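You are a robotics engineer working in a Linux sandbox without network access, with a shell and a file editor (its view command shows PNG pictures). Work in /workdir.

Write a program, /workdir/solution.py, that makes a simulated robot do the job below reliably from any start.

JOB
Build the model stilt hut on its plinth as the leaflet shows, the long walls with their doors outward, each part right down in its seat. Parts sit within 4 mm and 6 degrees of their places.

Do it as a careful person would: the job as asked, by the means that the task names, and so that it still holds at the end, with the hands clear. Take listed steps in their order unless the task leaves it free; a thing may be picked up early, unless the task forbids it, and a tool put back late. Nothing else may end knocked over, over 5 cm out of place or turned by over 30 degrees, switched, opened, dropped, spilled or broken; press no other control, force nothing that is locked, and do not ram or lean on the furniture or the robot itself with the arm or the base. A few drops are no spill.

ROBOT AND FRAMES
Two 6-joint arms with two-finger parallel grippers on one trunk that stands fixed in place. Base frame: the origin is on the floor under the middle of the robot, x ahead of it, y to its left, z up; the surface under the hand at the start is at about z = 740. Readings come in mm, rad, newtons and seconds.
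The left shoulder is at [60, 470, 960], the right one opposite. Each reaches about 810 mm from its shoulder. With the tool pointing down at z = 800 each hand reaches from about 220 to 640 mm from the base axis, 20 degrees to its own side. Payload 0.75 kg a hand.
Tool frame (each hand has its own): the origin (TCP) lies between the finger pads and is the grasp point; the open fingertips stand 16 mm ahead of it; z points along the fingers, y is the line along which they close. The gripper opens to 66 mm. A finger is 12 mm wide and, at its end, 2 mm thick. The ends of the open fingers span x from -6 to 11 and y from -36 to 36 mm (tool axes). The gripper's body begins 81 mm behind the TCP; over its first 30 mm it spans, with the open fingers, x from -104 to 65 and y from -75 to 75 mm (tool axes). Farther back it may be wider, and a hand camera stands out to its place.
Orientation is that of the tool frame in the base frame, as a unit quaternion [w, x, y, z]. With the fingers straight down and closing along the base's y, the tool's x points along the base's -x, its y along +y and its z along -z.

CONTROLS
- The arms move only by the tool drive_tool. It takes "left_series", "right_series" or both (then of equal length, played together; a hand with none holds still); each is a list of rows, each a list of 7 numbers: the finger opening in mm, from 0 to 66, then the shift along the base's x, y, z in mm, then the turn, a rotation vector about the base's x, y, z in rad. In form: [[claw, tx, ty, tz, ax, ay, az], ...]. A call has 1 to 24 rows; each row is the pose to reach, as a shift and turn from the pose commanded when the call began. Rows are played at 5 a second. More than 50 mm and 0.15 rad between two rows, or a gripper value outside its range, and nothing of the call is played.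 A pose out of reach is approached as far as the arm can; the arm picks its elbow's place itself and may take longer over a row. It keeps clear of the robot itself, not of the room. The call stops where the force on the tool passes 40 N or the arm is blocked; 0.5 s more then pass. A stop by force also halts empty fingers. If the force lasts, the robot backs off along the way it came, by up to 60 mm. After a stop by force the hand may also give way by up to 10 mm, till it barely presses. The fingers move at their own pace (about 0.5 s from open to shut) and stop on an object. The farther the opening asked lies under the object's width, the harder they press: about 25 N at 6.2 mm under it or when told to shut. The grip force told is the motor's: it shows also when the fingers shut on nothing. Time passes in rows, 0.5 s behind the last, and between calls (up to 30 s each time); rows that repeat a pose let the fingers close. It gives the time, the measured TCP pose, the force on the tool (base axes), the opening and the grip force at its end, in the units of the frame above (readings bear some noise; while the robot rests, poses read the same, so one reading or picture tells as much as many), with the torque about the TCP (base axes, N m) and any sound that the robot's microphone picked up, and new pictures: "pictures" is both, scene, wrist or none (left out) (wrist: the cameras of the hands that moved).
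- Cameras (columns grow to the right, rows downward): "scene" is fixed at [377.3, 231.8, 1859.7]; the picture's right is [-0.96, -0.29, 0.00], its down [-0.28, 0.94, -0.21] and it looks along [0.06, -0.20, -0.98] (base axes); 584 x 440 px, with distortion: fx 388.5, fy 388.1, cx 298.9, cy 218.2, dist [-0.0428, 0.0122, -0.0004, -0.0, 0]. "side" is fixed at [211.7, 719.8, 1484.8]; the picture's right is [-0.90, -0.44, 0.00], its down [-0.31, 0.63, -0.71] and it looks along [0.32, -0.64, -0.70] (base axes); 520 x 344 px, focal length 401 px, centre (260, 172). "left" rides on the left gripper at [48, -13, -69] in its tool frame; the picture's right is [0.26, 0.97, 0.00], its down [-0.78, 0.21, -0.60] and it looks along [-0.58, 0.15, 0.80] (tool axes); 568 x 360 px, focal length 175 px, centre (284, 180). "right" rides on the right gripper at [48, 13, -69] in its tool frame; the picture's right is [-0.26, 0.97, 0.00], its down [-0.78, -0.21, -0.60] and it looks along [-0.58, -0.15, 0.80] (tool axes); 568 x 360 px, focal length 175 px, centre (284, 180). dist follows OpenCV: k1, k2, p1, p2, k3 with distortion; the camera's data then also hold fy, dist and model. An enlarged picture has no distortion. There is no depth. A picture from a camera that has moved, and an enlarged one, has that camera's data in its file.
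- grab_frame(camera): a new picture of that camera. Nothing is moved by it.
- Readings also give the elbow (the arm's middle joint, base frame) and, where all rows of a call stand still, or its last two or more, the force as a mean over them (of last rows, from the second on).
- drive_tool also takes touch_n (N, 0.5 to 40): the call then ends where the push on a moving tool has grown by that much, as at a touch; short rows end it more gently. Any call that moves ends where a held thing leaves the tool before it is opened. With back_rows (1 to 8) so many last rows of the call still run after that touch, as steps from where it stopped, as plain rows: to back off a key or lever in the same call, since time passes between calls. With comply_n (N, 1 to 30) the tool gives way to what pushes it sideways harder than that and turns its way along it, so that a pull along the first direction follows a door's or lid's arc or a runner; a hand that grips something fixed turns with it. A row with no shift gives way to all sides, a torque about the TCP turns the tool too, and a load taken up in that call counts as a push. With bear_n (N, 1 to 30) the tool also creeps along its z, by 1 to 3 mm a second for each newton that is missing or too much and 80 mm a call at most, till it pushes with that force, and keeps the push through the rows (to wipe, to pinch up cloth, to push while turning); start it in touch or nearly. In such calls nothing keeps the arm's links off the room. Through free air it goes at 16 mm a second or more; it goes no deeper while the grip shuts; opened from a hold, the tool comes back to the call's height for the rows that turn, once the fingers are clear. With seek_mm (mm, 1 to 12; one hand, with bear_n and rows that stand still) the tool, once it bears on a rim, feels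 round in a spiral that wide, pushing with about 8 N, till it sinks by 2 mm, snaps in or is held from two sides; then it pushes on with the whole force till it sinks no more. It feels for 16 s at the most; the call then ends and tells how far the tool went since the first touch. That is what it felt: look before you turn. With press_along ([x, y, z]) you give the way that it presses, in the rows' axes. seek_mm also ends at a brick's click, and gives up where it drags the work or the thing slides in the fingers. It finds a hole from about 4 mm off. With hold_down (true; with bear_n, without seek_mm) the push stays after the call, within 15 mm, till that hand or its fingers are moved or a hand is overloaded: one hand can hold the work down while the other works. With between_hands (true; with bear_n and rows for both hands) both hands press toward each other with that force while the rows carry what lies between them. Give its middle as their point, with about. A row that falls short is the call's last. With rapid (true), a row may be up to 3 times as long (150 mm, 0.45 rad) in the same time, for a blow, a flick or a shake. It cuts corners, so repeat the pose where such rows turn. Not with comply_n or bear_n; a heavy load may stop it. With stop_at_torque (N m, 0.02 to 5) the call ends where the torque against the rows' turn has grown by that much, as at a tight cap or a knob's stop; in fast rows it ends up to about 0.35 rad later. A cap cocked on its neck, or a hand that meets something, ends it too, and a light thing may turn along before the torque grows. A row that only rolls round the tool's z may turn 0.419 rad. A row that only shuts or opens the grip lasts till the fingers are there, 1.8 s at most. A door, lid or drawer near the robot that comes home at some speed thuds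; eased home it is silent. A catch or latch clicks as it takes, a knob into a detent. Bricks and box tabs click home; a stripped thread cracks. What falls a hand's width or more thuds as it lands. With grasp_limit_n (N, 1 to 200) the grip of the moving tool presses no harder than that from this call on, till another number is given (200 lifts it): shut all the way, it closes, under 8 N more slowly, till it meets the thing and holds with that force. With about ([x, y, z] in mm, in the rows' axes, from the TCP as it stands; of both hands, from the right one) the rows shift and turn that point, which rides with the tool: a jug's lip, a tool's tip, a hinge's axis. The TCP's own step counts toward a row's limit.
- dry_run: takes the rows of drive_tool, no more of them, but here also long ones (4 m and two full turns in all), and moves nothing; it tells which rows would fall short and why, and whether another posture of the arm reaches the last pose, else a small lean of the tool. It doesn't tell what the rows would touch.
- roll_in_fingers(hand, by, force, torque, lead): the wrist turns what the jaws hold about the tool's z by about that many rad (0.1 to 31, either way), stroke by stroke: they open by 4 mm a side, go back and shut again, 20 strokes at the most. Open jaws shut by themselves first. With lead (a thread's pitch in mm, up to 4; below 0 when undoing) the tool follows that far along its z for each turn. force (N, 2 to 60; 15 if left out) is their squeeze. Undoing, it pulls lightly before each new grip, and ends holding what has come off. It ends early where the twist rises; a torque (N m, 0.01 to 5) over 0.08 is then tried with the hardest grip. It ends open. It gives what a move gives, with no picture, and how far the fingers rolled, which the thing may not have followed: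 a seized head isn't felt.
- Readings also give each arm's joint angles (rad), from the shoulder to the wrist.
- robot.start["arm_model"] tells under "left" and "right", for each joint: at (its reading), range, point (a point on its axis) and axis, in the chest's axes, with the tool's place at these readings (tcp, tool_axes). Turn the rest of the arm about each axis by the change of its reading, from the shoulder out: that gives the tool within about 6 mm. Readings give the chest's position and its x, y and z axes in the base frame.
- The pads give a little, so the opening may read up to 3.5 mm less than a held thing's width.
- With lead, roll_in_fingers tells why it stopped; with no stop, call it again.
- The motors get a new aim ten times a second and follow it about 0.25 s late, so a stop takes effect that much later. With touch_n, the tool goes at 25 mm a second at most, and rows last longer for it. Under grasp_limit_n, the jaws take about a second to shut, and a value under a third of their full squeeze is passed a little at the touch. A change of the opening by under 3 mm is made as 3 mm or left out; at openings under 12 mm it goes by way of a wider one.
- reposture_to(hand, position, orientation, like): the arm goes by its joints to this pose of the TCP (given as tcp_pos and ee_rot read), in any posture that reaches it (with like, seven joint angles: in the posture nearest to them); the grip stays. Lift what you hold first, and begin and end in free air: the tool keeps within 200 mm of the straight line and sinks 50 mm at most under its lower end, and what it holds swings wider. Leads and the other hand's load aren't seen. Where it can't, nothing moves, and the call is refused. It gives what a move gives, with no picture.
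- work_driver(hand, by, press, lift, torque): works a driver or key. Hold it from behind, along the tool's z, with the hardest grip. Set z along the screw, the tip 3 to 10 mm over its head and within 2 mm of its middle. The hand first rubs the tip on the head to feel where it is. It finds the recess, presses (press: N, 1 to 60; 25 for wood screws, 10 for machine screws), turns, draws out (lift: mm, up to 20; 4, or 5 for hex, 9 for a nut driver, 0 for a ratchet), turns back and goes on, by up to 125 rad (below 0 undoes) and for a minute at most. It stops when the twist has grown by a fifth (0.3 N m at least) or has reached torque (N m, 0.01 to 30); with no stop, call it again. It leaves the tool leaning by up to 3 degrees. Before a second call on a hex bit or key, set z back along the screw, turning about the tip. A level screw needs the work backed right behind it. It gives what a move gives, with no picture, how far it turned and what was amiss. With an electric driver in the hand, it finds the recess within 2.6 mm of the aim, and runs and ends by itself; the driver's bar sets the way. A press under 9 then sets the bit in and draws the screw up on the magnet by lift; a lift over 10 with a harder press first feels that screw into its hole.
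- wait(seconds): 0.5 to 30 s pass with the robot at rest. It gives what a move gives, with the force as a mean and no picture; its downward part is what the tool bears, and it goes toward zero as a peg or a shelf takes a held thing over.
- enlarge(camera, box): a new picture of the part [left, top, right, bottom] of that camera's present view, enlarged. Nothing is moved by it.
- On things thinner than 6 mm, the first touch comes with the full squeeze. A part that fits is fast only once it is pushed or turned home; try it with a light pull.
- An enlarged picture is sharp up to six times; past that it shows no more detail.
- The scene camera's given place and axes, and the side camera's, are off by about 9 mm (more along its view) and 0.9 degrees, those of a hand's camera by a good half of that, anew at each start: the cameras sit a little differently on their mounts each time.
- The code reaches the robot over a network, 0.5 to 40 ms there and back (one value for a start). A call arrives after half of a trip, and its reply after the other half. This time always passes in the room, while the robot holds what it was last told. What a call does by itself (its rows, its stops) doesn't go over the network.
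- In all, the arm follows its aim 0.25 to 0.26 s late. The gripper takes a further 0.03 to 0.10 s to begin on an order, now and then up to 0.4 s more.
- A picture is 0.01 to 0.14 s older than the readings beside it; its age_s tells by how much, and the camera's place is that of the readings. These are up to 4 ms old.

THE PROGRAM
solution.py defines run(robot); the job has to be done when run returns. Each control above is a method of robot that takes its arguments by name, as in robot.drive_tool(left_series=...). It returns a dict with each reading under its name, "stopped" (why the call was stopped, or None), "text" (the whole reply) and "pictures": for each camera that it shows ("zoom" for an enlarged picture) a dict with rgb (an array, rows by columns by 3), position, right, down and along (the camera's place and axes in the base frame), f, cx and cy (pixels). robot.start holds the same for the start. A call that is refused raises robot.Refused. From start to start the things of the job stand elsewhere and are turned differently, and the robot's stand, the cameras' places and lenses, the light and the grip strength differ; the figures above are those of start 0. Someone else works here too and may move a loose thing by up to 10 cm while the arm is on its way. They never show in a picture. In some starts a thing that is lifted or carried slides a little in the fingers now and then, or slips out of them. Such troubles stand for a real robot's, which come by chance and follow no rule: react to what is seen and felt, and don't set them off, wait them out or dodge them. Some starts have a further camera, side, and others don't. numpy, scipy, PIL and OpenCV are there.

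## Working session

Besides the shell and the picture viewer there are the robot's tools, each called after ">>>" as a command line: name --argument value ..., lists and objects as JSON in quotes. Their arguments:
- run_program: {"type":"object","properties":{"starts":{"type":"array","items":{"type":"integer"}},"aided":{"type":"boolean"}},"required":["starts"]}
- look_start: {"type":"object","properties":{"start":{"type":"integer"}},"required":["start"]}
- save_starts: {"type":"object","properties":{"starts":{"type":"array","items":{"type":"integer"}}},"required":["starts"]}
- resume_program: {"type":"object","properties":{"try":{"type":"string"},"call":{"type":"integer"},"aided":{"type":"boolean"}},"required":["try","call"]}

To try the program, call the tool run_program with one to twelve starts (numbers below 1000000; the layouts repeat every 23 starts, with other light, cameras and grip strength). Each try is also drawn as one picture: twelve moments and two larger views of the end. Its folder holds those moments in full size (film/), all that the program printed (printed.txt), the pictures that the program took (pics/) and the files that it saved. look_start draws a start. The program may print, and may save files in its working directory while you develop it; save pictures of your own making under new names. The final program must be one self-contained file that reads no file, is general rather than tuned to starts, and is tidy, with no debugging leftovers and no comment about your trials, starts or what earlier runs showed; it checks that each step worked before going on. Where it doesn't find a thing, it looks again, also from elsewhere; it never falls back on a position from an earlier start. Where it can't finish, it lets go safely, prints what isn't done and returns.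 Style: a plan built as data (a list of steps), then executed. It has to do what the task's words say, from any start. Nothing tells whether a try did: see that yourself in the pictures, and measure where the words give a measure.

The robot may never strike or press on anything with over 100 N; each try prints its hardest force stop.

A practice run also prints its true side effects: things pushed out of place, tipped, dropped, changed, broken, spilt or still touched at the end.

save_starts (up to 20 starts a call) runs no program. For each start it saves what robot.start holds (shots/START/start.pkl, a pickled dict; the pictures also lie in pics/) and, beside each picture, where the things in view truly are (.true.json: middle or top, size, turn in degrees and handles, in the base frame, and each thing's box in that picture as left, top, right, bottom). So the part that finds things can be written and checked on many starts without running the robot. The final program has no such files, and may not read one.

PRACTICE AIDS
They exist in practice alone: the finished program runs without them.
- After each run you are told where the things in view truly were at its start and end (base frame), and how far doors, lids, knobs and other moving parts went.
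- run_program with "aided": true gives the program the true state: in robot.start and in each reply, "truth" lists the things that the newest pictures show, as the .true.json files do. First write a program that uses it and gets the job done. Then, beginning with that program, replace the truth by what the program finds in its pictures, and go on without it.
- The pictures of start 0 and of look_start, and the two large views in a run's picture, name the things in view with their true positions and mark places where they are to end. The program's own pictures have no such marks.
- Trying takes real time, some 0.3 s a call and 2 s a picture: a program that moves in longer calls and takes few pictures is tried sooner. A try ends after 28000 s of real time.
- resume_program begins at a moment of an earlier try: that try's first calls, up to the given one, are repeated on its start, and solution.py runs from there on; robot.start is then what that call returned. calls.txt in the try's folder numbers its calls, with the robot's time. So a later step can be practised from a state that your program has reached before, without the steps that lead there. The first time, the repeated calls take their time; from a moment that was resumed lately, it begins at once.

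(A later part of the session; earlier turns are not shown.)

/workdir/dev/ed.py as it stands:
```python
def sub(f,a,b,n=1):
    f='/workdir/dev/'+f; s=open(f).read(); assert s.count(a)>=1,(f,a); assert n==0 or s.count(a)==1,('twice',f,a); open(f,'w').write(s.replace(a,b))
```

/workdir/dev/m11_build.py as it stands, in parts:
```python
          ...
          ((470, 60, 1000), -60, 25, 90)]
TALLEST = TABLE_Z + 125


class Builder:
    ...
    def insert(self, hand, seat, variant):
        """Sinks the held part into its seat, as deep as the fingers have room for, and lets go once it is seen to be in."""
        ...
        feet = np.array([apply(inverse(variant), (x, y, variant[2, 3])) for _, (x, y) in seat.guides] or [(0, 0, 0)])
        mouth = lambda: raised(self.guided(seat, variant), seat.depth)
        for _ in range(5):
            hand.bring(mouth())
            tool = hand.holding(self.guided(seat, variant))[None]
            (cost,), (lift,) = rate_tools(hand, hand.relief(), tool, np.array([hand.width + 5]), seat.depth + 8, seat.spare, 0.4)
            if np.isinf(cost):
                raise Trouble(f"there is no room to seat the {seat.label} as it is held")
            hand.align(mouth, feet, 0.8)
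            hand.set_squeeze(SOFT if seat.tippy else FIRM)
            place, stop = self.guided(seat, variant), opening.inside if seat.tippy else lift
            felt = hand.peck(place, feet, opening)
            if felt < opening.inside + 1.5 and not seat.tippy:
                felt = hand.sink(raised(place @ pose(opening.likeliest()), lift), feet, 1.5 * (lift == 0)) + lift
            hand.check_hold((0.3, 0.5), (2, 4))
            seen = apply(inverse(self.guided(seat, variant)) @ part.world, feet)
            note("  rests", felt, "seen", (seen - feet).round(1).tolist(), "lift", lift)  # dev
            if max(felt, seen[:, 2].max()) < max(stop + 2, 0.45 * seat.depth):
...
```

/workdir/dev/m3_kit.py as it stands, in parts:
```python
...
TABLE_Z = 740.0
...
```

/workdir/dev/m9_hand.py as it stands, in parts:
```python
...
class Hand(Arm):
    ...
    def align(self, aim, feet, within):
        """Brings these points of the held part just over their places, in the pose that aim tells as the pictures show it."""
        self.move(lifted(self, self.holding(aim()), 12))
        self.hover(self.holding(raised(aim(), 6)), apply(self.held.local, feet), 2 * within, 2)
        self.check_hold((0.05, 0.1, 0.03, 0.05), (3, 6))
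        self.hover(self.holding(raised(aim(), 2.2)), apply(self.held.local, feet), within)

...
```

```bash
cd /workdir; cat dev/m6_arm.py; cat dev/brief.sh
```

```text
from m5_find import *
# ---------------------------------------------------------------- one arm

UPPER_ARM, FOREARM, HAND_LENGTH = np.array([59.4, 0, 300]), 300.1, 199.9
LOWEST = np.array([-3.05, -1.815, 0.46, -3.05, -1.83, -3.05])
HIGHEST = np.array([3.05, 1.22, 3.1, 3.05, 2.2, 3.05])
WIDEST = 66.0
STIFFNESS = 1000 * np.array([43.0, 265, 227, 10, 37, 10.4])


def finger_shape(side):
    mirrored = lambda outline, z: [(x, side * y, z) for x, y in outline]
    tip = mirrored(rectangle(-2.6, 7.3, 0.2, 1.75), 16)
    root = [(-16.1, 3.8), (15.9, 2.0), (15.5, 19.2), (-13.3, 19.2)]
    behind = [mirrored(rectangle(-18, 18, 0, 22), -22), mirrored(rectangle(-26, 26, 0, 42), -81)]
    return Shape([Solid([tip, mirrored(root, -24)], "black", round_=True), Solid(behind, "black", drawn=False)])


class Kinematics:
    """Joint angles to tool poses and back, in the frame of the shoulder."""

    def __init__(self, side):
        self.sign = -side

    def links(self, q):
        s = self.sign
        upper = rot_z(s * q[0]) @ rot_y(q[1])
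        fore = upper @ rot_y(q[2])
        wrist = fore @ rot_z(s * q[3])
        tool = wrist @ rot_y(q[4]) @ rot_z(s * q[5])
        elbow = upper @ UPPER_ARM
        centre = elbow + FOREARM * fore[:, 2]
        axes = np.array([s * UP, upper[:, 1], upper[:, 1], s * fore[:, 2], wrist[:, 1], s * tool[:, 2]])
        return pose(centre + HAND_LENGTH * tool[:, 2], tool), axes, np.array([0 * UP, 0 * UP, elbow, centre, centre, centre])

    def forward(self, q):
        return self.links(q)[0]

    def jacobian(self, q):
        tool, axes, pivots = self.links(q)
        return np.vstack([np.cross(axes, tool[:3, 3] - pivots).T, axes.T])

    def loads(self, q):
        """The moment of the arm's weight about each joint, as the hand's weight times so many millimetres."""
        tool, axes, pivots = self.links(q)
        levers = 0.6 * (pivots[3] - pivots) + (pivots[3] + tool[:3, 3]) / 2 - pivots
        levers[:2] += 0.5 * pivots[2]
        return axes[:, 1] * levers[:, 0] - axes[:, 0] * levers[:, 1]

    def backward(self, tools):
        """Joint angles for tool poses (... x 4 x 4); out of reach, the elbow's lies under its range."""
        centre = tools[..., :3, 3] - HAND_LENGTH * tools[..., :3, 2]
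        upper, crook = norm(UPPER_ARM), math.atan2(UPPER_ARM[0], UPPER_ARM[2])
        cosine = (np.square(centre).sum(-1) - upper ** 2 - FOREARM ** 2) / (2 * upper * FOREARM)
        bend = np.arccos(np.clip(cosine, -1, 1))
        swing = np.arctan2(centre[..., 1], centre[..., 0])
        lift = (np.arctan2(np.hypot(centre[..., 0], centre[..., 1]), centre[..., 2])
                - np.arctan2(FOREARM * np.sin(bend), upper + FOREARM * np.cos(bend)) - crook)
        c, s, pitch = np.cos(swing), np.sin(swing), lift + bend + crook
        fore = np.stack([np.stack([c * np.cos(pitch), s * np.cos(pitch), -np.sin(pitch)], -1), np.stack([-s, c, 0 * c], -1),
                         np.stack([c * np.sin(pitch), s * np.sin(pitch), np.cos(pitch)], -1)], -2)
        w = fore @ tools[..., :3, :3]
        return np.stack([self.sign * swing, lift, bend + crook, self.sign * np.arctan2(w[..., 1, 2], w[..., 0, 2]),
                         np.arccos(np.clip(w[..., 2, 2], -1, 1)), self.sign * np.arctan2(w[..., 2, 1], -w[..., 2, 0])], -1)


class Calibration:
    """The true joint zeros, shoulder pose and camera mount, fitted to where the hand camera saw itself."""

    SPREAD = np.r_[[0.008] * 3, [0.03] * 3, 14, 14, 1.5, 0.005, 0.005, 0.009, [5.0] * 3, [0.007] * 3]

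    def __init__(self, kinematics, shoulder, mount):
        self.kinematics, self.given_shoulder, self.given_mount = kinematics, shoulder, mount
        self.sightings, self.covariance = [], np.diag(self.SPREAD ** 2)
        self.adopt(np.zeros(18))

    def adopt(self, errors):
        self.errors, self.zero = errors, errors[:6]
        self.shoulder, self.mount = self.given_shoulder @ nudge(errors[6:12]), self.given_mount @ nudge(errors[12:])

    def tool(self, q):
        return self.shoulder @ self.kinematics.forward(q + self.zero)

    def joints(self, tools):
        return self.kinematics.backward(inverse(self.shoulder) @ tools) - self.zero

    def camera(self, q):
        """The camera's pose and how its twist depends on the errors; for q None, its pose on the tool."""
        if q is None:
            return self.mount, np.eye(18)[12:]
        tool, axes, pivots = self.kinematics.links(q + self.zero)
        camera = tool @ self.mount
        turning = lambda axes, pivots: np.c_[np.cross(axes, camera[:3, 3] - pivots) @ camera[:3, :3], axes @ camera[:3, :3]]
        slope = np.vstack([turning(axes, pivots), np.c_[camera[:3, :3], np.zeros((3, 3))], turning(np.eye(3), 0), np.eye(6)])
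        return self.shoulder @ camera, slope.T

    def doubt(self, q):
        slope = self.camera(q)[1]
        return slope @ self.covariance @ slope.T

    def learn(self, q, seen, covariance):
        self.sightings = self.sightings[:8] + self.sightings[8:][-40:] + [(q, seen, np.linalg.inv(covariance))]
        for rounds in range(3):
            information = np.diag(self.SPREAD ** -2.0)
            pull = -information @ self.errors
            for q, seen, weight in self.sightings:
                camera, slope = self.camera(q)
                miss = twist_between(camera, seen)
                weight = weight / (1 + miss @ weight @ miss / 20 * (rounds > 0))
                information, pull = information + slope.T @ weight @ slope, pull + slope.T @ weight @ miss
            self.covariance = np.linalg.inv(information)
            self.adopt(self.errors + self.covariance @ pull)


class Slack:
    """How far each joint's command has to lead it, either way, before it moves.

    Sag and friction grow with a joint's load; the rest is learnt on the way, as six middles and six half widths."""

    SAG, FRICTION = np.array([0, -23.5, -20, -70, -50, 0]) / 1e6, np.array([0, 13.5, 11, 0, 0, 0]) / 1e6
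    JERK = np.array([0.0018, 0.0013, 0.0018, 0.0016, 0.0014, 0.0018])

    def __init__(self, kinematics):
        self.kinematics = kinematics
        self.state = np.r_[np.zeros(6), 0.0025, 0.002, 0.001, 0.002, 0.0025, 0.002]
        self.covariance = np.diag([0.006 ** 2] * 6 + [0.0015 ** 2] * 6)

    def band(self, q):
        loads = self.kinematics.loads(q)
        return self.state[:6] + self.SAG * loads, np.maximum(self.state[6:] + self.FRICTION * abs(loads), 0.001)

    def leads(self, q, ways, present):
        """The leads that move joints these ways; the others keep their present ones, short of moving."""
        middle, half = self.band(q)
        return np.where(ways, middle + ways * half, np.clip(present, middle - 0.85 * half, middle + 0.85 * half))

    def loosen(self, q, change):
        """Grows the doubt with a change of the commands, as the pose that the motors aim at wanders."""
        jacobian = self.kinematics.jacobian(q)
        aim, turn = np.linalg.inv(jacobian), norm(change[:5])
        wander = np.repeat([min(0.045 * norm(jacobian[:3] @ change), 2.0), 1e-4 * min(norm(jacobian[3:] @ change), 0.3)], 3)
        self.covariance[:6, :6] += aim * wander @ aim.T
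        self.covariance += np.diag([0.0008 ** 2 + (0.002 * turn) ** 2] * 6 + [0.00002 ** 2 + (0.0002 * turn) ** 2] * 6)

    def learn(self, q, ways, lag, moved):
        """Takes in by how much the joints lagged behind their commands at the end of a move."""
        went = abs(moved) > 0.002
        ways = np.where(went, np.sign(moved), ways)
        for j in sorted(np.flatnonzero(ways), key=lambda j: not went[j]):
            row, miss = np.eye(12)[j] + ways[j] * np.eye(12)[6 + j], (lag - self.leads(q, ways, lag))[j]
            if went[j] or miss * ways[j] > 0:
                gain = self.covariance @ row / (row @ self.covariance @ row + self.JERK[j] ** 2)
                self.state += gain * miss
                self.covariance -= went[j] * np.outer(gain, row @ self.covariance)


class Arm:
    def __init__(self, robot, name):
        self.robot, self.name, self.side = robot, name, 1 if name == "left" else -1
        self.kinematics = Kinematics(self.side)
        self.slack, self.shoulder = Slack(self.kinematics), pose((60, 470 * self.side, 960))
        self.command, self.opening, self.astray = self.read_pose(robot.start), WIDEST, True
        mount = inverse(self.command) @ camera_pose(robot.start["pictures"][name])
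        self.truth = Calibration(self.kinematics, self.shoulder, mount)
        self.hand, self.bias = Frame(np.eye(4)), np.eye(4)
        self.camera = Frame(mount, self.hand)
        self.fingers = [Body("finger", finger_shape(s), np.eye(4), self.hand) for s in BOTH]
        self.read(robot.start)

    def read_pose(self, reply):
        w, x, y, z = reply[self.name + "_ee_rot"]
        return pose(reply[self.name + "_tcp_pos"], Rotation.from_quat([x, y, z, w]).as_matrix())

    def read(self, reply):
        """Takes the joint angles from a reply, refined by the finer reading of the tool's place."""
        q = np.delete(reply[self.name + "_joint angles"], 2)
        miss = gap_between(self.shoulder @ self.kinematics.forward(q), self.read_pose(reply))
        weight = 1 / np.array([0.1] * 3 + [0.0013] * 3)
        slope = self.kinematics.jacobian(q) * weight[:, None]
        self.q = q + np.linalg.solve(slope.T @ slope + np.eye(6) / 0.0007 ** 2, slope.T @ (miss * weight))
        self.width, self.reply = reply[self.name + "_grip_width"], reply
        self.update()

    def update(self):
        self.hand.local, self.camera.local = self.truth.tool(self.q) @ self.bias, self.truth.mount
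        for side, finger in zip(BOTH, self.fingers):
            finger.local = pose((0, side * self.width / 2, 0))

    def joints(self, tools):
        return self.truth.joints(tools @ inverse(self.bias))

    @property
    def commanded(self):
        return self.kinematics.backward(inverse(self.shoulder) @ self.command)

    def send(self, commands, **options):
        """Plays joint commands as rows, with more rows between those that lie too far apart."""
        tools, last = [], self.commanded
        self.slack.loosen(commands[-1], commands[-1] - last)
        for q in commands:
            gap = gap_between(self.kinematics.forward(last), self.kinematics.forward(q))
            count = math.ceil(max(norm(gap[:3]) / 44, norm(gap[3:]) / 0.13, 0.1))
            tools += [self.shoulder @ self.kinematics.forward(step) for step in np.linspace(last, q, count + 1)[1:]]
            last = q
        while tools:
            batch, tools = tools[:24], tools[24:]
            rows = [[float(self.opening), *map(float, gap_between(self.command, tool))] for tool in batch]
            reply = self.robot.drive_tool(**{self.name + "_series": rows}, **options)
            self.read(reply)
            self.command = batch[-1]
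            if reply["stopped"]:
                self.command, self.astray = self.shoulder @ self.kinematics.forward(self.q + self.slack.band(self.q)[0]), True
                return reply["stopped"]
        return None

    def follow(self, path, learn=True, hold=0):
        """Moves through joint angles, each joint's command leading it by its slack."""
        start, at, turned_at, ways, present, commands = self.q, self.q, self.q, np.zeros(6), self.commanded - self.q, []
        for q in path:
            moving = abs(q - at) > 0.0007
            turned_at = np.where(moving & (ways * (q - at) < 0), at, turned_at)
            ways, at = np.where(moving, np.sign(q - at), ways), np.where(moving, q, at)
            commands.append(q + self.slack.leads(q, ways, present))
        stopped = self.send(commands + [commands[-1]] * hold)
        if learn and not stopped:
            moved = np.where(turned_at == start, self.q - start, (at - turned_at) * (abs(at - turned_at) > 0.015))
            self.slack.learn(self.q, ways, commands[-1] - self.q, moved)
        return stopped

    def creep(self, goal, point, care, learn=True):
        """One short step toward a pose, by only those joints whose jerk costs less than it gains; care weighs the misses."""
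        now, slope = self.hand.world, self.kinematics.jacobian(self.q + self.truth.zero)
        slope[:3] += np.cross(slope[3:].T, now[:3, :3] @ point).T
        miss = np.r_[apply(goal, point) - apply(now, point), gap_between(now, goal)[3:]] * care
        slope, present, options = slope * care[:, None], self.commanded - self.q, []
        for used in itertools.product((0, 1), repeat=6):
            step = np.linalg.lstsq(slope * used, miss, rcond=None)[0] * used
            crossing = self.slack.leads(self.q, np.sign(step), present) - present
            jerks = used * (np.square(self.slack.JERK) + np.square(0.08 * crossing))
            options.append((np.square(miss - slope @ step).sum() + np.square(slope).sum(0) @ jerks, step))
        step = min(options, key=lambda option: option[0])[1]
        return self.follow([self.q + step], learn) if step.any() else None

    def repost(self, q):
        """Goes to a posture by the robot's own means, after which the commanded pose is known exactly."""
        tool, self.astray = self.shoulder @ self.kinematics.forward(q), False
        x, y, z, w = Rotation.from_matrix(tool[:3, :3]).as_quat()
        self.read(self.robot.reposture_to(hand=self.name, position=tool[:3, 3].tolist(), orientation=[w, x, y, z],
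                                          like=np.insert(q, 2, 0).tolist()))
        self.command = tool
#!/bin/bash
# brief.sh rundir [first step] [last step] : short view of the log
grep -E "^==|^STEP|rests|seated|pressed|Error|TROUBLE|line [0-9]+|^!|refuted|gone" $1/log.txt | sed -E 's/ at \[[^]]*\]//; s/ guides \[\]//; s/ lift 0.0//; s/\[ +/[/g; s/ +\]/]/g; s/\| t:.*//' | cut -c1-150 | awk -v a=${2:-0} -v b=${3:-99} '/^STEP/{s=$2; if(s>=a&&s<=b) printf "\n%s c%s",$2,$NF;next} s>=a&&s<=b {gsub(/ +/," "); printf " |%s",$0} END{print ""}'
```

```bash
cd /workdir; cat dev/m7_site.py
```

```text
from m6_arm import *
from tracing import note, show  # dev
# ---------------------------------------------------------------- what stands where


class Trouble(Exception):
    """Things aren't as they should be; the step has to begin again."""


def planar(body, shift, turn, rise=0.05, lean=0.05):
    """Covariance, in a body's own axes, of sliding and turning on a level surface."""
    axes = np.kron(np.eye(2), body.world[:3, :3])
    return axes.T @ spread(shift, turn, rise, lean) @ axes


def footprint(body):
    return cv2.convexHull(body.corners[:, :2].astype(np.float32))


def common_area(a, b):
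    return cv2.intersectConvexConvex(footprint(a), footprint(b))[0]


class Site:
    """The table and the things on it, as the cameras show them."""

    def __init__(self, robot):
        self.robot, self.lenses = robot, robot.start["pictures"]
        self.scene = Frame(camera_pose(self.lenses["scene"]))
        self.table = Body("table", SHAPES["table"], upright(570, 0, TABLE_Z))
        self.things, self.refuted, self.suspects = [], [], []

    def named(self, *kinds):
        return [thing for thing in self.things if thing.name in kinds]

    @property
    def plinth(self):
        return self.named("plinth")[0]

    def enlarge(self, camera, middle, zoom):
        size = np.array(self.lenses[camera]["rgb"].shape[1::-1])
        part = np.rint(size / zoom).astype(int)
        corner = np.clip(np.rint(middle - part / 2).astype(int), 0, size - part)
        return self.robot.enlarge(camera=camera, box=[*corner.tolist(), *(corner + part).tolist()])["pictures"]["zoom"]

    def panorama(self, camera, frame):
        """The tints of a sharp picture of as much of the table as a camera has in view."""
        whole = self.robot.grab_frame(camera=camera)["pictures"][camera]
        shot, distance = Shot(whole, frame), 1.1 * (frame.world[2, 3] - TABLE_Z)
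        zoom = float(np.clip(distance / shot.f, 2, 3.5))
        area = [(x, y, 0) for x in range(-340, 341, 20) for y in range(-700, 701, 20)]
        wanted = shot.project(apply(self.table.world, area + [(x, y, 260) for x in (200, 280) for y in range(-300, 301, 20)]))
        pitch = 0.9 * shot.size / zoom
        wanted = wanted[shot.holds(wanted, 0.05 * shot.size * (frame is not self.scene))]
        cells = np.unique((wanted - wanted.min(0)) // pitch, axis=0)
        tiles = [self.enlarge(camera, wanted.min(0) + (cell + 0.5) * pitch, zoom) for cell in cells]
        return Tints(Shot(stitch(whole, tiles), frame), distance)

    def spots(self, pitch, anywhere):
        """Points all over the table before the leaflet; if anywhere, also on the things that stand there."""
        spots = apply(self.table.world, [(x, y, 0) for x in range(-296, 297, pitch) for y in range(-600, 601, pitch)])
        for leaflet in self.named("leaflet"):
            x, y, _ = apply(inverse(leaflet.world), spots).T
            spots = spots[(x < 0) | (abs(y) > leaflet.shape.high[1])]
        if not anywhere:
            return spots
        relief = Relief([thing for thing in self.things if thing.name != "leaflet"])
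        levels = [np.c_[spots[:, :2], relief.heights(spots, margin)] for margin in (0, 14)]
        return np.vstack([levels[0], levels[1][levels[1][:, 2] > levels[0][:, 2] + 8]])

    def rate(self, tints, body):
        """Fits a body to the picture and tells how well its edges and colours agree, up to 2."""
        others = [thing for thing in self.things if thing is not body] + [self.table]
        doubt = planar(body, 4, 6) if body.parent is None else spread(0.5, 0.1, 0.05, 2)
        fit = Fit([(tints.shot, [body])], {body: doubt}, others).search((3.0,), 300, 150).settle((6, 3))
        stamp = Stamp(tints.shot, body, others)
        return (fit.support(body)[0] + float(stamp.scores(tints, stamp.anchor[None])[0])) * min(1.0, 0.3 + stamp.in_view)

    def lacking(self, kind):
        return KIT.get(kind, 1) - len(self.named(kind))

    def find(self, tints, kind, anyhow=False, hidden_by=()):
        """Adds the missing things of a kind that the picture shows standing on the table or, if anyhow, resting in any way."""
        while self.lacking(kind):
            tints.cover(self.things + list(hidden_by), self.table)
            rests = RESTS[kind] if anyhow else [STANDING]
            spots = self.spots(8 if kind == "plinth" else 4, anyhow)
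            places = likely_poses(tints, kind, rests, spots, 3 + 2 * len(rests) + 3 * self.lacking(kind))
            if kind == "flag":
                places += [place @ upright(0, 0, 0, turn * DEG) for place in places[:1] for turn in range(15, 360, 15) if place[2, 2] > 0.99]
            if not self.adopt(tints, kind, [Body(kind, SHAPES[kind], place) for place in places], 0.85):
                return

    def find_in_rack(self, tints):
        for rack in self.named("rack") if self.lacking("stilt") else ():
            tints.cover([], self.table)
            self.adopt(tints, "stilt", [Body("stilt", SHAPES["stilt"], pose((46 * i, 0, RACK_FLOOR)), rack) for i in range(-2, 3)], 0.7)

    def adopt(self, tints, kind, hopefuls, least):
        """Takes the best rated of some bodies for real, as many as are missing; tells whether it took any."""
        rated = sorted(((self.rate(tints, body), body) for body in hopefuls), key=lambda item: -item[0])
        note(kind, [(round(r, 2), *b.world[:3, 3].round().astype(int).tolist(), round(lean_of(b.world) / DEG)) for r, b in rated[:self.lacking(kind) + 2]])  # dev
        before = len(self.things)
        for rating, body in rated:
            if rating > max(least, 0.7 * rated[0][0]) and self.lacking(kind) and not self.clashes(body):
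                self.things.append(body)
                body.sure = rating > least + 0.45
                body.rating = rating  # dev
        return len(self.things) > before

    def clashes(self, body):
        """Whether a body would be where another one is, or where a closer look has shown none."""
        bottom = body.corners[:, 2].min()
        rivals = [other for other in self.things if not body.rides_on(other) and other.corners[:, 2].max() > bottom + 12]
        overlaps = (common_area(body, other) / cv2.contourArea(footprint(body)) for other in rivals)
        return (max(overlaps, default=0) > (0.15 if bottom < TABLE_Z + 10 else 0.6)
                or any(other.name == body.name and abs(other.corners - body.corners).max() < 5 for other in self.refuted))

    def forget(self, body):
        self.things = [thing for thing in self.things if not thing.rides_on(body)]

    def follow_plinth(self, tints):
        """Finds the plinth again, with what stands on it, if it has been moved."""
        plinth, given = self.plinth, self.plinth.local
        tints.cover([], self.table)
        best = self.rate(tints, plinth), plinth.local
        for plinth.local in likely_poses(tints, "plinth", [STANDING], self.spots(8, False), 8) if best[0] < 1.4 else ():
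            best = max(best, (self.rate(tints, plinth), plinth.local), key=lambda item: item[0])
        note("  plinth", best[0], gap_between(given, best[1]) * [1, 1, 1, 57, 57, 57])  # dev
        plinth.local = best[1] if norm(best[1][:3, 3] - given[:3, 3]) > 3 else given

    def check(self, tints):
        """Follows the things off the plinth, and forgets those that the picture doesn't bear out."""
        tints.cover([], self.table)
        for thing in [thing for thing in self.things if thing.name != "leaflet" and not thing.rides_on(self.plinth)]:
            given, corners = thing.local, thing.corners
            hidden = Stamp(tints.shot, thing, self.things).in_view < 0.5
            rating = self.rate(tints, thing) + 0.2 * (thing.parent is not None)
            if hidden or abs(thing.corners - corners).max() < 4:
                thing.local = given
            if rating < 0.8 and not hidden:
                note("  gone", thing.name, thing.world[:3, 3], rating)  # dev
                self.forget(thing)
            elif rating < 1.1:
                thing.sure = False

    def complete(self, tints, hidden_by=()):
        """Looks for all that is missing."""
        self.find(tints, "rack", False, hidden_by)
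        self.find_in_rack(tints)
        for kind in KIT:
            self.find(tints, kind, True, hidden_by)
        show("review", Fit([(tints.shot, self.things + [self.table])], {}).settle((3,)))  # dev

    @property
    def whole(self):
        return not any(map(self.lacking, KIT))

    def find_leaflet(self, shot):
        """Tries the stand all along the back of the table and keeps the place where its rim shows best."""
        leaflet = Body("leaflet", SHAPES["leaflet"], self.table.world @ upright(90, 0, 0))
        corners = leaflet.shape.solids[0].corners[[0, 3, 7, 4]]
        rim = np.concatenate([np.linspace(a, b, 40)[2:-2] for a, b in zip(corners, np.roll(corners, -1, 0))]).reshape(4, -1, 3)
        places = [self.table.world @ upright(x, y, 0, yaw * DEG)
                  for x in range(20, 170, 5) for y in range(-250, 251, 6) for yaw in range(-6, 7, 2)]
        pixels = shot.project(np.einsum("nij,skj->nski", np.array(places), np.c_["-1", rim, np.ones((4, 36, 1))])[..., :3])
        across = unit(pixels[:, :, -1:] - pixels[:, :, :1])[..., ::-1] * (1, -1)
        slopes = [look_up(image, pixels.reshape(len(places), -1, 2)).reshape(-1, 4, 36, 3) for image in shot.slope(3.0)[:2]]
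        change = np.linalg.norm(slopes[0] * across[..., :1] + slopes[1] * across[..., 1:], axis=-1)
        scores = np.sqrt((change / (change + 0.1)).mean(2) + 0.05).sum(1)
        results = []
        for i in np.argsort(-scores)[:12]:
            leaflet.local = places[i]
            fit = Fit([(shot, [leaflet])], {leaflet: planar(leaflet, 4, 1)}, self.things + [self.table]).settle((8, 4))
            results.append((fit.support(leaflet)[0] + scores[i], leaflet.local))
        note("leaflet", [(round(float(r), 2), *m[:2, 3].round().tolist()) for r, m in results[:5]])  # dev
        leaflet.local = max(results, key=lambda item: item[0])[1]
        self.things.append(leaflet)

    def level_camera(self, shot):
        """Corrects the scene camera's height and lean by the known sizes of the things, which all stand on the table."""
        things = [thing for thing in self.things if thing.name != "leaflet"]
        free = {thing: planar(thing, 15, 2) for thing in things if thing.parent is None}
        free[self.scene] = planar(self.scene, 0.1, 0.01, 10, 0.7)
        Fit([(shot, things)], free, self.things + [self.table]).settle((6, 3, 3))

    def first_survey(self):
        tints = self.panorama("scene", self.scene)
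        self.table.local = tints.table_pose()
        for kind in ("plinth", "rack"):
            self.find(tints, kind)
        if self.lacking("plinth"):
            raise Trouble("the plinth isn't to be seen")
        self.level_camera(tints.shot)
        self.table.local = tints.table_pose()
        self.find_leaflet(tints.shot)
        self.find_in_rack(tints)
        for kind in KIT:
            if kind != "stilt":
                self.find(tints, kind)
        self.level_camera(tints.shot)
        self.table.local = tints.table_pose()
        show("survey", Fit([(tints.shot, self.things + [self.table])], {}).settle((3,)))  # dev

    def hand_shot(self, arm, target=None, zoom=1.0):
        """A picture from a hand's camera, enlarged round a point if one is given."""
        if target is None:
            return Shot(self.robot.grab_frame(camera=arm.name)["pictures"][arm.name], arm.camera)
        middle = Shot(self.lenses[arm.name], arm.camera).project(target)
        return Shot(self.enlarge(arm.name, middle, zoom), arm.camera)

    def sight_fingers(self, arm):
        """Finds how the camera sits on the hand from the outline of the fingers."""
        shot = self.hand_shot(arm, apply(arm.hand.world, (0, 0, 0)), 2.0)
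        free = {arm.camera: arm.truth.doubt(None) + spread(0.3, 0.1)}
        fit = Fit([(shot, arm.fingers)], free, [self.table]).search((12.0, 6.0, 3.0)).settle((8, 4, 3))
        support = fit.support(*arm.fingers)[0]
        show("fingers", fit)  # dev
        if support > 0.6:
            arm.truth.learn(None, *fit.evidence(arm.camera, spread(0.15, 0.1)))
        arm.update()
        return support > 0.6

    def sight_room(self, arm):
        """Finds where a hand truly is from the things that its camera sees."""
        shot, best = self.hand_shot(arm), (0.0, None)
        things, doubt = [thing for thing in self.things if thing.name != "leaflet"], arm.truth.doubt(arm.q) + spread(1, 0.3)
        given, random = arm.camera.world, np.random.default_rng(1)
        for attempt in range(8):
            shot.frame = Frame(given @ nudge(random.multivariate_normal(np.zeros(6), doubt) * (attempt > 0)))
            fit = Fit([(shot, things)], {shot.frame: doubt}, self.things + arm.fingers + [self.table])
            support, count = fit.search((8.0, 5.0, 3.0)).settle((10, 4, 3)).support(*things)
            if support > best[0] and count > 60:
                best = support, fit.evidence(shot.frame, spread(0.4, 0.08))
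            if best[0] > 0.68:
                break
        show("room", fit)  # dev
        note("room", attempt, round(best[0], 2), best[1] and twist_between(given, best[1][0]) * [1, 1, 1, 57, 57, 57])  # dev
        if best[0] > 0.55:
            arm.truth.learn(arm.q, *best[1])
        arm.update()
        return best[0] > 0.55
```

```bash
cd /workdir; bash dev/brief.sh runs/045_start48 3 | cut -c1-700; cat dev/runner.py; cat dev/tracing.py
```

```text
3 c49 |== examine end [663.56 -176.66 740.]
4 c65 |== RELAY flag left cost 3.83 tilt 0.0 t 122.6 | rests -0.88 |== HAUL left cost 8.68 tilt 12.0 [-24.6 -42.7 24.1] [-41.36 -7.29 0.] [595.18 70.4 740.] -90.95
5 c145 |== ready left roof half 8.9 5.89 3.83 |== RELAY roof right cost 5.89 tilt 32.0 t 196.7 | rests 0.64 |== ready left railing 8.62 6.53 4.77 |== RELAY railing right cost 6.53 tilt 12.0 t 246.2 | rests 0.45
6 c219 |== back right stilt left cost 2.29 tilt 40.0 t 302.4 | rests -0.24 seen [[0.9, -1.2, -0.5]] | seated 0.9 [0.1 -0.3 -0.68 0.33 0.18 -0.]
7 c267 |== back left stilt left cost 1.31 tilt 23.0 t 343.2 | rests -0.25 seen [[0.6, -0.3, -0.0]] | seated 0.96 [0.34 0.06 -0.31 0.43 0.22 0.]
8 c311 |== front right stilt left cost 1.29 tilt 23.0 t 383.4 | rests -0.83 seen [[1.3, -0.9, -1.0]] | seated 0.94 [0.17 0.23 -0.4 0.12 -0.04 -0.]
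9 c357 |== front left stilt left cost 0.82 tilt 12.0 t 424.9 | rests 0.17 seen [[-0.7, 0.6, 0.3]] | seated 0.86 [-0.05 0.29 -0.2 -0.03 -0.27 -0.01]
10 c404 |== right beam left cost 2.61 tilt 46.0 t 465.9 | rests -0.65 seen [[-0.7, -0.3, -0.2], [-0.6, -0.3, -0.9]] | seated 0.91 [-0.35 -0.32 0.14 -0.18 -0.36 -0.07]
11 c446 |== left beam left cost 1.25 tilt 23.0 t 501.8 | rests 0.37 seen [[0.9, 1.6, 0.2], [1.1, 1.6, 0.1]] | seated 0.99 [-0.23 0.07 0.17 0.56 0.11 -0.03]
12 c493 |== back deck board left cost 4.12 tilt 32.0 t 544.3 | rests 0.9 seen [[0.5, -0.1, 0.9], [0.4, 2.2, 1.6]] | seated 0.84 [0.1 0.13 0.42 0.42 -0.13 0.62]
13 c544 |== front deck board left cost 5.33 tilt 40.0 t 598.8 | rests 9.4 seen [[-0.6, -0.9, 9.5], [-0.6, -1.0, 9.7]] lift 8.51 | seated 0.85 [0.06 -0.15 0.3 0.25 0.21 -0.01]
14 c586 |== RELAY wall right cost 6.87 tilt 0.0 t 646.9 | rests 0.43 |== back long wall left cost 2.95 tilt 40.0 t 685.8 | rests 2.99 seen [[-0.8, -0.6, 2.2], [-0.8, -0.7, 3.8]] | rests -0.47 seen [[-0.4, -0.4, -0.7], [-0.4, -0.3, 0.5]] | seated 0.83 [0.26 -0.43 0.63 -0.41 -0. -0.04]
15 c693 |== RELAY wall right cost 6.4 tilt 12.0 t 760.9 | rests 0.07 |== front long wall left cost 2.07 tilt 40.0 t 796.9 | rests 0.73 seen [[2.3, 1.1, 1.1], [2.3, 1.7, 1.5]] | seated 0.9 [0.14 -0. 0.42 0.12 -0.06 -0.03]
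16 c778 |== right end wall right cost 4.33 tilt 57.0 t 851.8 | rests 15.17 seen [[-0.3, -0.8, 16.5], [-0.2, -0.8, 15.9]] lift 16.01 | seated 0.94 [-0.19 0.08 -0.22 0.3 -0.24 -0.28]
17 c826 |== RELAY end right cost 7.65 tilt 32.0 t 894.2 | rests 0.66 |== left end wall left cost 1.5 tilt 23.0 t 937.4 | rests 1.08 seen [[0.2, -1.3, 0.4], [0.1, -1.3, 0.1]] | seated 0.97 [-0.17 -0.14 0.44 -0.02 0.03 0.23]
18 c925 |== right railing right cost 3.4 tilt 32.0 t 989.3 | rests 4.48 seen [[0.1, -0.3, 4.8], [-0.3, -0.3, 4.7]] | seated 0.87 [-0.08 -0.04 1.24 0.4 -0.04 -0.61]
19 c963 |== left railing left cost 3.46 tilt 32.0 t 1026.3 | rests 3.97 seen [[-0.1, -0.4, 4.5], [-0.6, -0.4, 4.9]]2 | seated 0.82 [3.56 -1.66 -2.81 -2.62 -5.6 0.1] | seated 0.9 [0.19 -0.07 -0.07 -0.05 -0.21 0.47]
20 c1016 |== right roof half left cost 2.59 tilt 51.0 t 1073.2 | rests 0.99 seen [[-0.1, -0.1, -0.2], [0.1, -0.1, 0.3]] | seated 0.9 [-0.1 0.1 0.57 0.87 -0.15 0.58]
21 c1055 |== RELAY roof right cost 6.71 tilt 0.0 t 1119.3 | rests 0.09 |== left roof half left cost 2.86 tilt 40.0 t 1156.6 | rests 0.05 seen [[0.2, 0.4, 0.1], [0.7, 0.3, -0.2]] | seated 0.78 [-0.36 0.04 0.24 -0.16 -1.27 -0.02]
22 c1138 |== stairs left cost 0.94 tilt 23.0 t 1197.5 | rests 0.68 seen [[0.3, 0.6, 1.1]] | seated 0.86 [0.28 0.44 0.25 -0.35 -0.13 0.13]
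23 c1179 |== boat right cost 1.64 tilt 23.0 t 1244.2 | rests 0.45 seen [[-0.5, 0.1, 0.1]] | seated 0.94 [-0.5 -0.03 0.72 0.42 0.27 -0.]
24 c1228 |== flagpole left cost 0.51 tilt 12.0 t 1294.0 | rests -1.1 seen [[1.9, 1.4, -1.7]] | seated 0.91 [-0.2 0.11 -0. 0.18 -0.04 -0.22]
25 c1279
26 c1279 |== inspect left railing | seated 0.9 [-0.1 0.08 0.34 -0.25 -0.03 0.09] |== inspect right railing | seated 0.89 [-0.01 -0.48 0.41 -0.01 0.2 -0.56] |== inspect left roof half | seated 0.77 [-1.44 -7.41 12.1 -2.24 -1.17 -0.59] | seated 0.88 [0.41 0.01 0.13 -0.06 -0.25 -0.08] |== inspect right roof half | seated 0.81 [0.22 0.1 0.14 -0.04 -0.43 0.04] |== inspect boat | seated 0.85 [-0.42 -0.25 -0.87 0.05 -0.18 0.04] |== inspect stairs | seated 0.82 [0.24 0.38 -0.17 -0.12 0.21 0.6] |== inspect flagpole | seated 0.86 [-0.25 0.28 -0.22 0.17 -0.23 -0.22]
27 c1312
import sys; sys.path.insert(0,'/workdir/dev')
from m11_build import *
import harness, traceback, os, json
def run(robot):
    cfg=json.load(open('/workdir/dev/cfg.json'))
    robot=harness.Counting(robot); first=0
    if robot.start['t']>0:
        first=cfg['step']; b,robot.n=harness.load(robot,'/workdir/runs/%s/ck%02d.pkl'%(cfg['run'],first))
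    else: b=Builder(robot)
    robot.builder=b; robot.chaos=cfg.get('chaos')
    plan=make_plan(b)
    for i,step in list(enumerate(plan))[first:cfg.get('last',99)]:
        harness.save(robot,(b,robot.n),'ck%02d.pkl'%i); note('STEP',i,step.title.replace(' ','_')[-12:],'call',robot.n)
        try:
            if not carry_out(b,step): note('TROUBLE gave up'); print('gave up',step.title); break
        except Exception: note(traceback.format_exc()); print('crash'); break
import numpy as np, cv2, os, time
np.set_printoptions(suppress=True,precision=2,linewidth=200)
_out=None; count=[0]; T0=time.time(); quiet=[False]
def note(*a):
    global _out
    if quiet[0]: print(*a); return
    if _out is None: _out=open('log.txt','w')
    print(*[round(float(x),2) if isinstance(x,(float,np.floating)) else x for x in a],file=_out,flush=True)
def draw(o,k):
    im=cv2.resize(o.shot.rgb,None,fx=k,fy=k,interpolation=cv2.INTER_CUBIC).copy()
    for p,f,s in zip(o.pixel,getattr(o,'found',np.ones(len(o.body))),o.signed):
        c=((0,255,0) if s else (0,255,255)) if f>.5 else ((255,0,0) if s else (255,0,255)); q=(p+.5)*k-.5
        cv2.circle(im,(int(round(q[0]*8)),int(round(q[1]*8))),6,c,-1,shift=3)
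    return im
def show(name,fit):
    os.makedirs('fits',exist_ok=True); count[0]+=1
    ims=[draw(o,1) for o in fit.outlines]
    if not ims: return
    h=max(i.shape[0] for i in ims); im=np.hstack([np.pad(i,((0,h-i.shape[0]),(0,0),(0,0))) for i in ims])
    cv2.imwrite('fits/%03d_%s.jpg'%(count[0],name),im[...,::-1],[cv2.IMWRITE_JPEG_QUALITY,92]); note('  #%d %s t%d'%(count[0],name,time.time()-T0))
```

```bash
cd /workdir; cat dev/harness.py; cat dev/ed.py; grep -E "^  #" runs/045_start48/log.txt | tail -1; head -5 runs/045_start48/calls.txt; nproc; free -g; ls runs/045_start48/pics | wc -l; du -sh runs; df -h /workdir | tail -1
```

```text
"dev runner with checkpoints"
import pickle, glob, os, traceback, time, json
import m3_kit, tracing
class P(pickle.Pickler):
    def persistent_id(s,o):
        if o is s.robot: return 'robot'
        for k,v in m3_kit.SHAPES.items():
            if o is v: return 'shape:'+k
class U(pickle.Unpickler):
    def persistent_load(s,i): return s.robot if i=='robot' else m3_kit.SHAPES[i[6:]]
def save(robot,obj,name):
    with open(name,'wb') as f: p=P(f); p.robot=robot; p.dump(obj)
def load(robot,name):
    with open(name,'rb') as f: u=U(f); u.robot=robot; return u.load()
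class Counting:
    "wraps the robot, counts calls"
    def __init__(s,robot,n=0): s._r=robot; s.n=n; s.start=robot.start; s.Refused=robot.Refused; s.truth=robot.start.get('truth')
    def __getattr__(s,k):
        f=getattr(s._r,k)
        def g(**a):
            if time.time()-tracing.T0>3000: raise RuntimeError('dev time cap')
            s.n+=1; r=f(**a); record(s,k,a,r); s.truth=r.get('truth',s.truth)
            if r.get('stopped') or 'sound' in r.get('text','') or 'heard' in r.get('text',''): tracing.note('! call',s.n,k,repr(r.get('stopped')),'|',' / '.join(l for l in r['text'].split('\n') if not l.startswith(('left_','right_','chest','t:')))[:300])
            return r
        return g

def record(s,k,a,r):
    keep={n:(v.tolist() if hasattr(v,'tolist') else v) for n,v in r.items() if n.startswith(('left_','right_')) or n in('t','stopped')}
    b=getattr(s,'builder',None) if 'builder' in s.__dict__ else None
    st={h.name:dict(command=h.command.tolist(),slack=h.slack.state.tolist(),held=h.held and h.held.name) for h in b.hands} if b else None
    with open('calls.jsonl','a') as f: f.write(json.dumps([s.n,k,a,keep,st])+'\n')
def sub(f,a,b,n=1):
    f='/workdir/dev/'+f; s=open(f).read(); assert s.count(a)>=1,(f,a); assert n==0 or s.count(a)==1,('twice',f,a); open(f,'w').write(s.replace(a,b))
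  #181 look t1559
1 1.6 s reposture_to
2 3.3 s reposture_to
3 3.3 s grab_frame
4 3.4 s enlarge
5 3.4 s enlarge
2
               total        used        free      shared  buff/cache   available
Mem:               3           0           3           0           0           3
Swap:              0           0           0
764
3.6G	runs
/dev/vda        252G  5.7G   76G   7% /
```

```bash
cd /workdir; cat > /tmp/e.py <<'E'
import sys; sys.path.insert(0,'/workdir/dev')
from ed import sub
sub('m11_build.py','''            hand.align(mouth, feet, 0.8)
''','''            lift = min(lift + UNWEDGED, seat.spare) if lift > 2 else lift
            hand.align(mouth, feet, 0.8)
''')
sub('m11_build.py','''TALLEST = TABLE_Z + 125
''','''TALLEST = TABLE_Z + 125
UNWEDGED = 2.2  # how much higher a fingertip stays over the gap between two parts, lest it sticks in it
''')
sub('harness.py','>3000','>9000')
E
python3 /tmp/e.py; echo '{}' > dev/cfg.json; cp dev/runner.py solution.py
cat > dev/mon.sh <<'E'
#!/bin/bash
while true; do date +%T; ps -eo pcpu,rss,etimes,cputimes,comm --sort=-pcpu | head -6; sleep 240; done > /tmp/mon.txt
E
chmod +x dev/mon.sh; nohup setsid dev/mon.sh >/dev/null 2>&1 &
```

```text
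(no output)
```

>>> run_program --starts '[51,52,54,65]'

```text
start 51: the program ran to its end; ended at 1367 s after 1278 calls; force stops 0; side effects: none; picture: runs/046_start51/film.png
truly, at the start (base frame, mm): hut plinth middle [531.0, 44.0, 755.0], turned -93.0 degrees; dark stilt middle [347.0, 324.0, 782.0], turned -96.0 degrees; dark stilt middle [342.0, 278.0, 782.0], turned -96.0 degrees; dark stilt middle [338.0, 233.0, 782.0], turned -96.0 degrees; dark stilt middle [333.0, 187.0, 782.0], turned -96.0 degrees; dark beam middle [522.0, 235.0, 754.0], turned -51.0 degrees; deck board middle [623.0, 494.0, 747.0], turned 69.0 degrees; long wall middle [344.0, -233.0, 768.0], turned -95.0 degrees; white end wall middle [507.0, -139.0, 764.0], turned -71.0 degrees; roof half middle [338.0, -74.0, 762.0], turned 102.0 degrees; white railing middle [643.0, -389.0, 756.0], turned -43.0 degrees; dark beam middle [355.0, 42.0, 754.0], turned -45.0 degrees; deck board middle [489.0, 436.0, 747.0], turned -94.0 degrees; long wall middle [451.0, -160.0, 768.0], turned -84.0 degrees; white end wall middle [400.0, -224.0, 764.0], turned 84.0 degrees; roof half middle [677.0, -249.0, 762.0], turned -86.0 degrees
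truly, at the end (base frame, mm): hut plinth middle [532.0, 44.0, 755.0], turned -93.0 degrees; dark stilt middle [515.0, 7.0, 784.0], turned -16.0 degrees; dark stilt middle [520.0, 91.0, 784.0], turned 162.0 degrees; dark stilt middle [599.0, 3.0, 784.0], turned -170.0 degrees; dark stilt middle [604.0, 87.0, 784.0], turned -153.0 degrees; dark beam middle [562.0, 89.0, 826.0], turned -93.0 degrees; deck board middle [531.0, 49.0, 833.0], turned -93.0 degrees; long wall middle [533.0, 49.0, 862.0], turned -93.0 degrees; white end wall middle [558.0, 5.0, 858.0], turned -92.0 degrees; roof half middle [562.0, 76.0, 906.0], turned 87.0 degrees; white railing middle [564.0, 126.0, 850.0], turned -93.0 degrees; dark beam middle [558.0, 5.0, 826.0], turned -93.0 degrees; deck board middle [589.0, 45.0, 833.0], turned 87.0 degrees; long wall middle [587.0, 46.0, 862.0], turned 87.0 degrees; white end wall middle [562.0, 89.0, 858.0], turned 88.0 degrees; roof half middle [558.0, 19.0, 906.0], turned 88.0 degrees
seat part 7 (deck): there is no room to seat the back deck board as it is held
seat part 17 (boat): the fingers don't hold the stairs
seat part 17 (boat): the fingers don't hold the stairs

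start 52: the program ran to its end; ended at 1267 s after 1251 calls; force stops 4, the hardest at 48 N; side effects: none; picture: runs/046_start52/film.png
truly, at the start (base frame, mm): hut plinth middle [541.0, -27.0, 755.0], turned -93.0 degrees; dark stilt middle [375.0, 240.0, 782.0], turned -91.0 degrees; dark stilt middle [375.0, 194.0, 782.0], turned -91.0 degrees; dark stilt middle [374.0, 148.0, 782.0], turned -91.0 degrees; dark stilt middle [374.0, 102.0, 782.0], turned -91.0 degrees; dark beam middle [352.0, 5.0, 754.0], turned 54.0 degrees; deck board middle [734.0, 264.0, 747.0], turned -21.0 degrees; long wall middle [356.0, -218.0, 768.0], turned -101.0 degrees; white end wall middle [510.0, -187.0, 764.0], turned -129.0 degrees; roof half middle [610.0, -200.0, 762.0], turned -90.0 degrees; white railing middle [593.0, -435.0, 756.0], turned -166.0 degrees; dark beam middle [483.0, 204.0, 754.0], turned 167.0 degrees; deck board middle [490.0, 446.0, 747.0], turned -58.0 degrees; long wall middle [414.0, -233.0, 768.0], turned -95.0 degrees; white end wall middle [539.0, -273.0, 764.0], turned -75.0 degrees; roof half middle [473.0, -478.0, 762.0], turned -178.0 degrees
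truly, at the end (base frame, mm): hut plinth middle [505.0, -35.0, 755.0], turned -86.0 degrees; dark stilt middle [488.0, 11.0, 784.0], turned 169.0 degrees; dark stilt middle [493.0, -73.0, 784.0], turned -175.0 degrees; dark stilt middle [571.0, 16.0, 784.0], turned -164.0 degrees; dark stilt middle [577.0, -67.0, 784.0], turned -118.0 degrees; dark beam middle [530.0, 14.0, 826.0], turned 94.0 degrees; deck board middle [504.0, -30.0, 833.0], turned -86.0 degrees; long wall middle [559.0, -26.0, 862.0], turned 94.0 degrees; white end wall middle [530.0, 14.0, 858.0], turned -86.0 degrees; roof half middle [531.0, 1.0, 906.0], turned -86.0 degrees; white railing middle [527.0, 50.0, 850.0], turned -86.0 degrees; deck board middle [561.0, -26.0, 833.0], turned -86.0 degrees; long wall middle [506.0, -30.0, 862.0], turned -86.0 degrees; white end wall middle [535.0, -70.0, 858.0], turned -87.0 degrees; roof half middle [535.0, -57.0, 906.0], turned -86.0 degrees; white railing middle [538.0, -107.0, 850.0], turned -86.0 degrees
seat part 6 (beam): the beam isn't where it was
seat part 19 (flag): the left hand was stopped on its way
seat part 19 (flag): the left hand was stopped on its way
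seat part 19 (flag): the left hand was stopped on its way
seat part 19 (flag): the left hand was stopped on its way

start 54: the program ran to its end; ended at 1172 s after 1125 calls; force stops 0; side effects: none; picture: runs/046_start54/film.png
truly, at the start (base frame, mm): hut plinth middle [542.0, -121.0, 755.0], turned -91.0 degrees; dark stilt middle [362.0, 184.0, 782.0], turned -90.0 degrees; dark stilt middle [361.0, 138.0, 782.0], turned -90.0 degrees; dark stilt middle [361.0, 92.0, 782.0], turned -90.0 degrees; dark stilt middle [361.0, 46.0, 782.0], turned -90.0 degrees; dark beam middle [366.0, -123.0, 754.0], turned 34.0 degrees; deck board middle [608.0, 194.0, 747.0], turned 178.0 degrees; long wall middle [346.0, -335.0, 768.0], turned -66.0 degrees; white end wall middle [491.0, -269.0, 764.0], turned -54.0 degrees; roof half middle [523.0, -476.0, 762.0], turned -118.0 degrees; white railing middle [343.0, -422.0, 756.0], turned 95.0 degrees; dark beam middle [468.0, 40.0, 754.0], turned -111.0 degrees; deck board middle [560.0, 352.0, 747.0], turned 151.0 degrees; long wall middle [404.0, -296.0, 768.0], turned -94.0 degrees; white end wall middle [560.0, -290.0, 764.0], turned 28.0 degrees; roof half middle [711.0, -395.0, 762.0], turned -137.0 degrees
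truly, at the end (base frame, mm): hut plinth middle [542.0, -121.0, 755.0], turned -91.0 degrees; dark stilt middle [527.0, -157.0, 784.0], turned 178.0 degrees; dark stilt middle [529.0, -73.0, 784.0], turned -77.0 degrees; dark stilt middle [611.0, -159.0, 784.0], turned -121.0 degrees; dark stilt middle [613.0, -75.0, 784.0], turned -168.0 degrees; dark beam middle [571.0, -74.0, 826.0], turned -91.0 degrees; deck board middle [599.0, -116.0, 833.0], turned -91.0 degrees; long wall middle [597.0, -116.0, 862.0], turned 89.0 degrees; white end wall middle [569.0, -158.0, 858.0], turned -92.0 degrees; roof half middle [571.0, -87.0, 906.0], turned 89.0 degrees; white railing middle [572.0, -37.0, 850.0], turned -91.0 degrees; dark beam middle [569.0, -158.0, 826.0], turned -91.0 degrees; deck board middle [542.0, -115.0, 833.0], turned 89.0 degrees; long wall middle [543.0, -115.0, 862.0], turned -91.0 degrees; white end wall middle [571.0, -73.0, 858.0], turned -91.0 degrees; roof half middle [570.0, -144.0, 906.0], turned -91.0 degrees

start 65: the program ran to its end; ended at 3195 s after 1567 calls; force stops 0; side effects: none; picture: runs/046_start65/film.png
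truly, at the start (base frame, mm): hut plinth middle [546.0, -133.0, 755.0], turned 97.0 degrees; dark stilt middle [365.0, 88.0, 782.0], turned -100.0 degrees; dark stilt middle [357.0, 43.0, 782.0], turned -100.0 degrees; dark stilt middle [349.0, -2.0, 782.0], turned -100.0 degrees; dark stilt middle [342.0, -48.0, 782.0], turned -100.0 degrees; dark beam middle [477.0, 31.0, 754.0], turned 100.0 degrees; deck board middle [510.0, 170.0, 747.0], turned 10.0 degrees; long wall middle [340.0, -301.0, 768.0], turned 129.0 degrees; white end wall middle [529.0, -302.0, 764.0], turned -34.0 degrees; roof half middle [610.0, -300.0, 762.0], turned -90.0 degrees; white railing middle [382.0, -424.0, 756.0], turned -97.0 degrees; dark beam middle [490.0, 79.0, 754.0], turned -88.0 degrees; deck board middle [575.0, 352.0, 747.0], turned 15.0 degrees; long wall middle [441.0, -324.0, 768.0], turned -88.0 degrees; white end wall middle [498.0, -362.0, 764.0], turned -99.0 degrees; roof half middle [596.0, -408.0, 762.0], turned 89.0 degrees
truly, at the end (base frame, mm): hut plinth middle [463.0, -178.0, 755.0], turned 106.0 degrees; dark stilt middle [409.0, -243.0, 784.0], turned 135.0 degrees; dark stilt middle [386.0, -162.0, 784.0], turned 150.0 degrees; dark stilt middle [466.0, -138.0, 784.0], turned -168.0 degrees; dark stilt middle [490.0, -219.0, 784.0], turned 76.0 degrees; dark beam middle [449.0, -231.0, 826.0], turned 106.0 degrees; deck board middle [411.0, -198.0, 833.0], turned -74.0 degrees; long wall middle [464.0, -183.0, 862.0], turned 106.0 degrees; white end wall middle [539.0, -358.0, 770.0], turned -30.0 degrees; roof half middle [460.0, -370.0, 771.0], turned 15.0 degrees; white railing middle [382.0, -424.0, 756.0], turned -97.0 degrees; dark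 beam middle [426.0, -150.0, 826.0], turned 106.0 degrees; deck board middle [466.0, -182.0, 833.0], turned -74.0 degrees; long wall middle [412.0, -198.0, 862.0], turned -74.0 degrees; white end wall middle [504.0, -402.0, 747.0], turned -22.0 degrees; roof half middle [596.0, -408.0, 762.0], turned 89.0 degrees
seat part 4 (stilt): no part can be brought to the place of the back right stilt
seat part 4 (stilt): no part can be brought to the place of the back right stilt
seat part 11 (end): no part can be brought to the place of the left end wall
seat part 11 (end): no part can be brought to the place of the left end wall
seat part 11 (end): no part can be brought to the place of the left end wall
seat part 11 (end): no part can be brought to the place of the left end wall
seat part 11 (end): no part can be brought to the place of the left end wall
seat part 11 (end): no part can be brought to the place of the left end wall
seat part 11 (end): no part can be brought to the place of the left end wall
seat part 11 (end): no part can be brought to the place of the left end wall
seat part 11 (end): no part can be brought to the place of the left end wall
gave up seat part 11 (end)
```

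```bash
cd /workdir; cat /tmp/mon.txt | head -70; for s in 51 52 54 65; do grep -E "^  #" runs/046_start$s/log.txt | tail -1; done
```

```text
  #175 look t1524
  #173 look t1487
  #158 look t1369
  #276 review t5488cat: /tmp/mon.txt: No such file or directory
```

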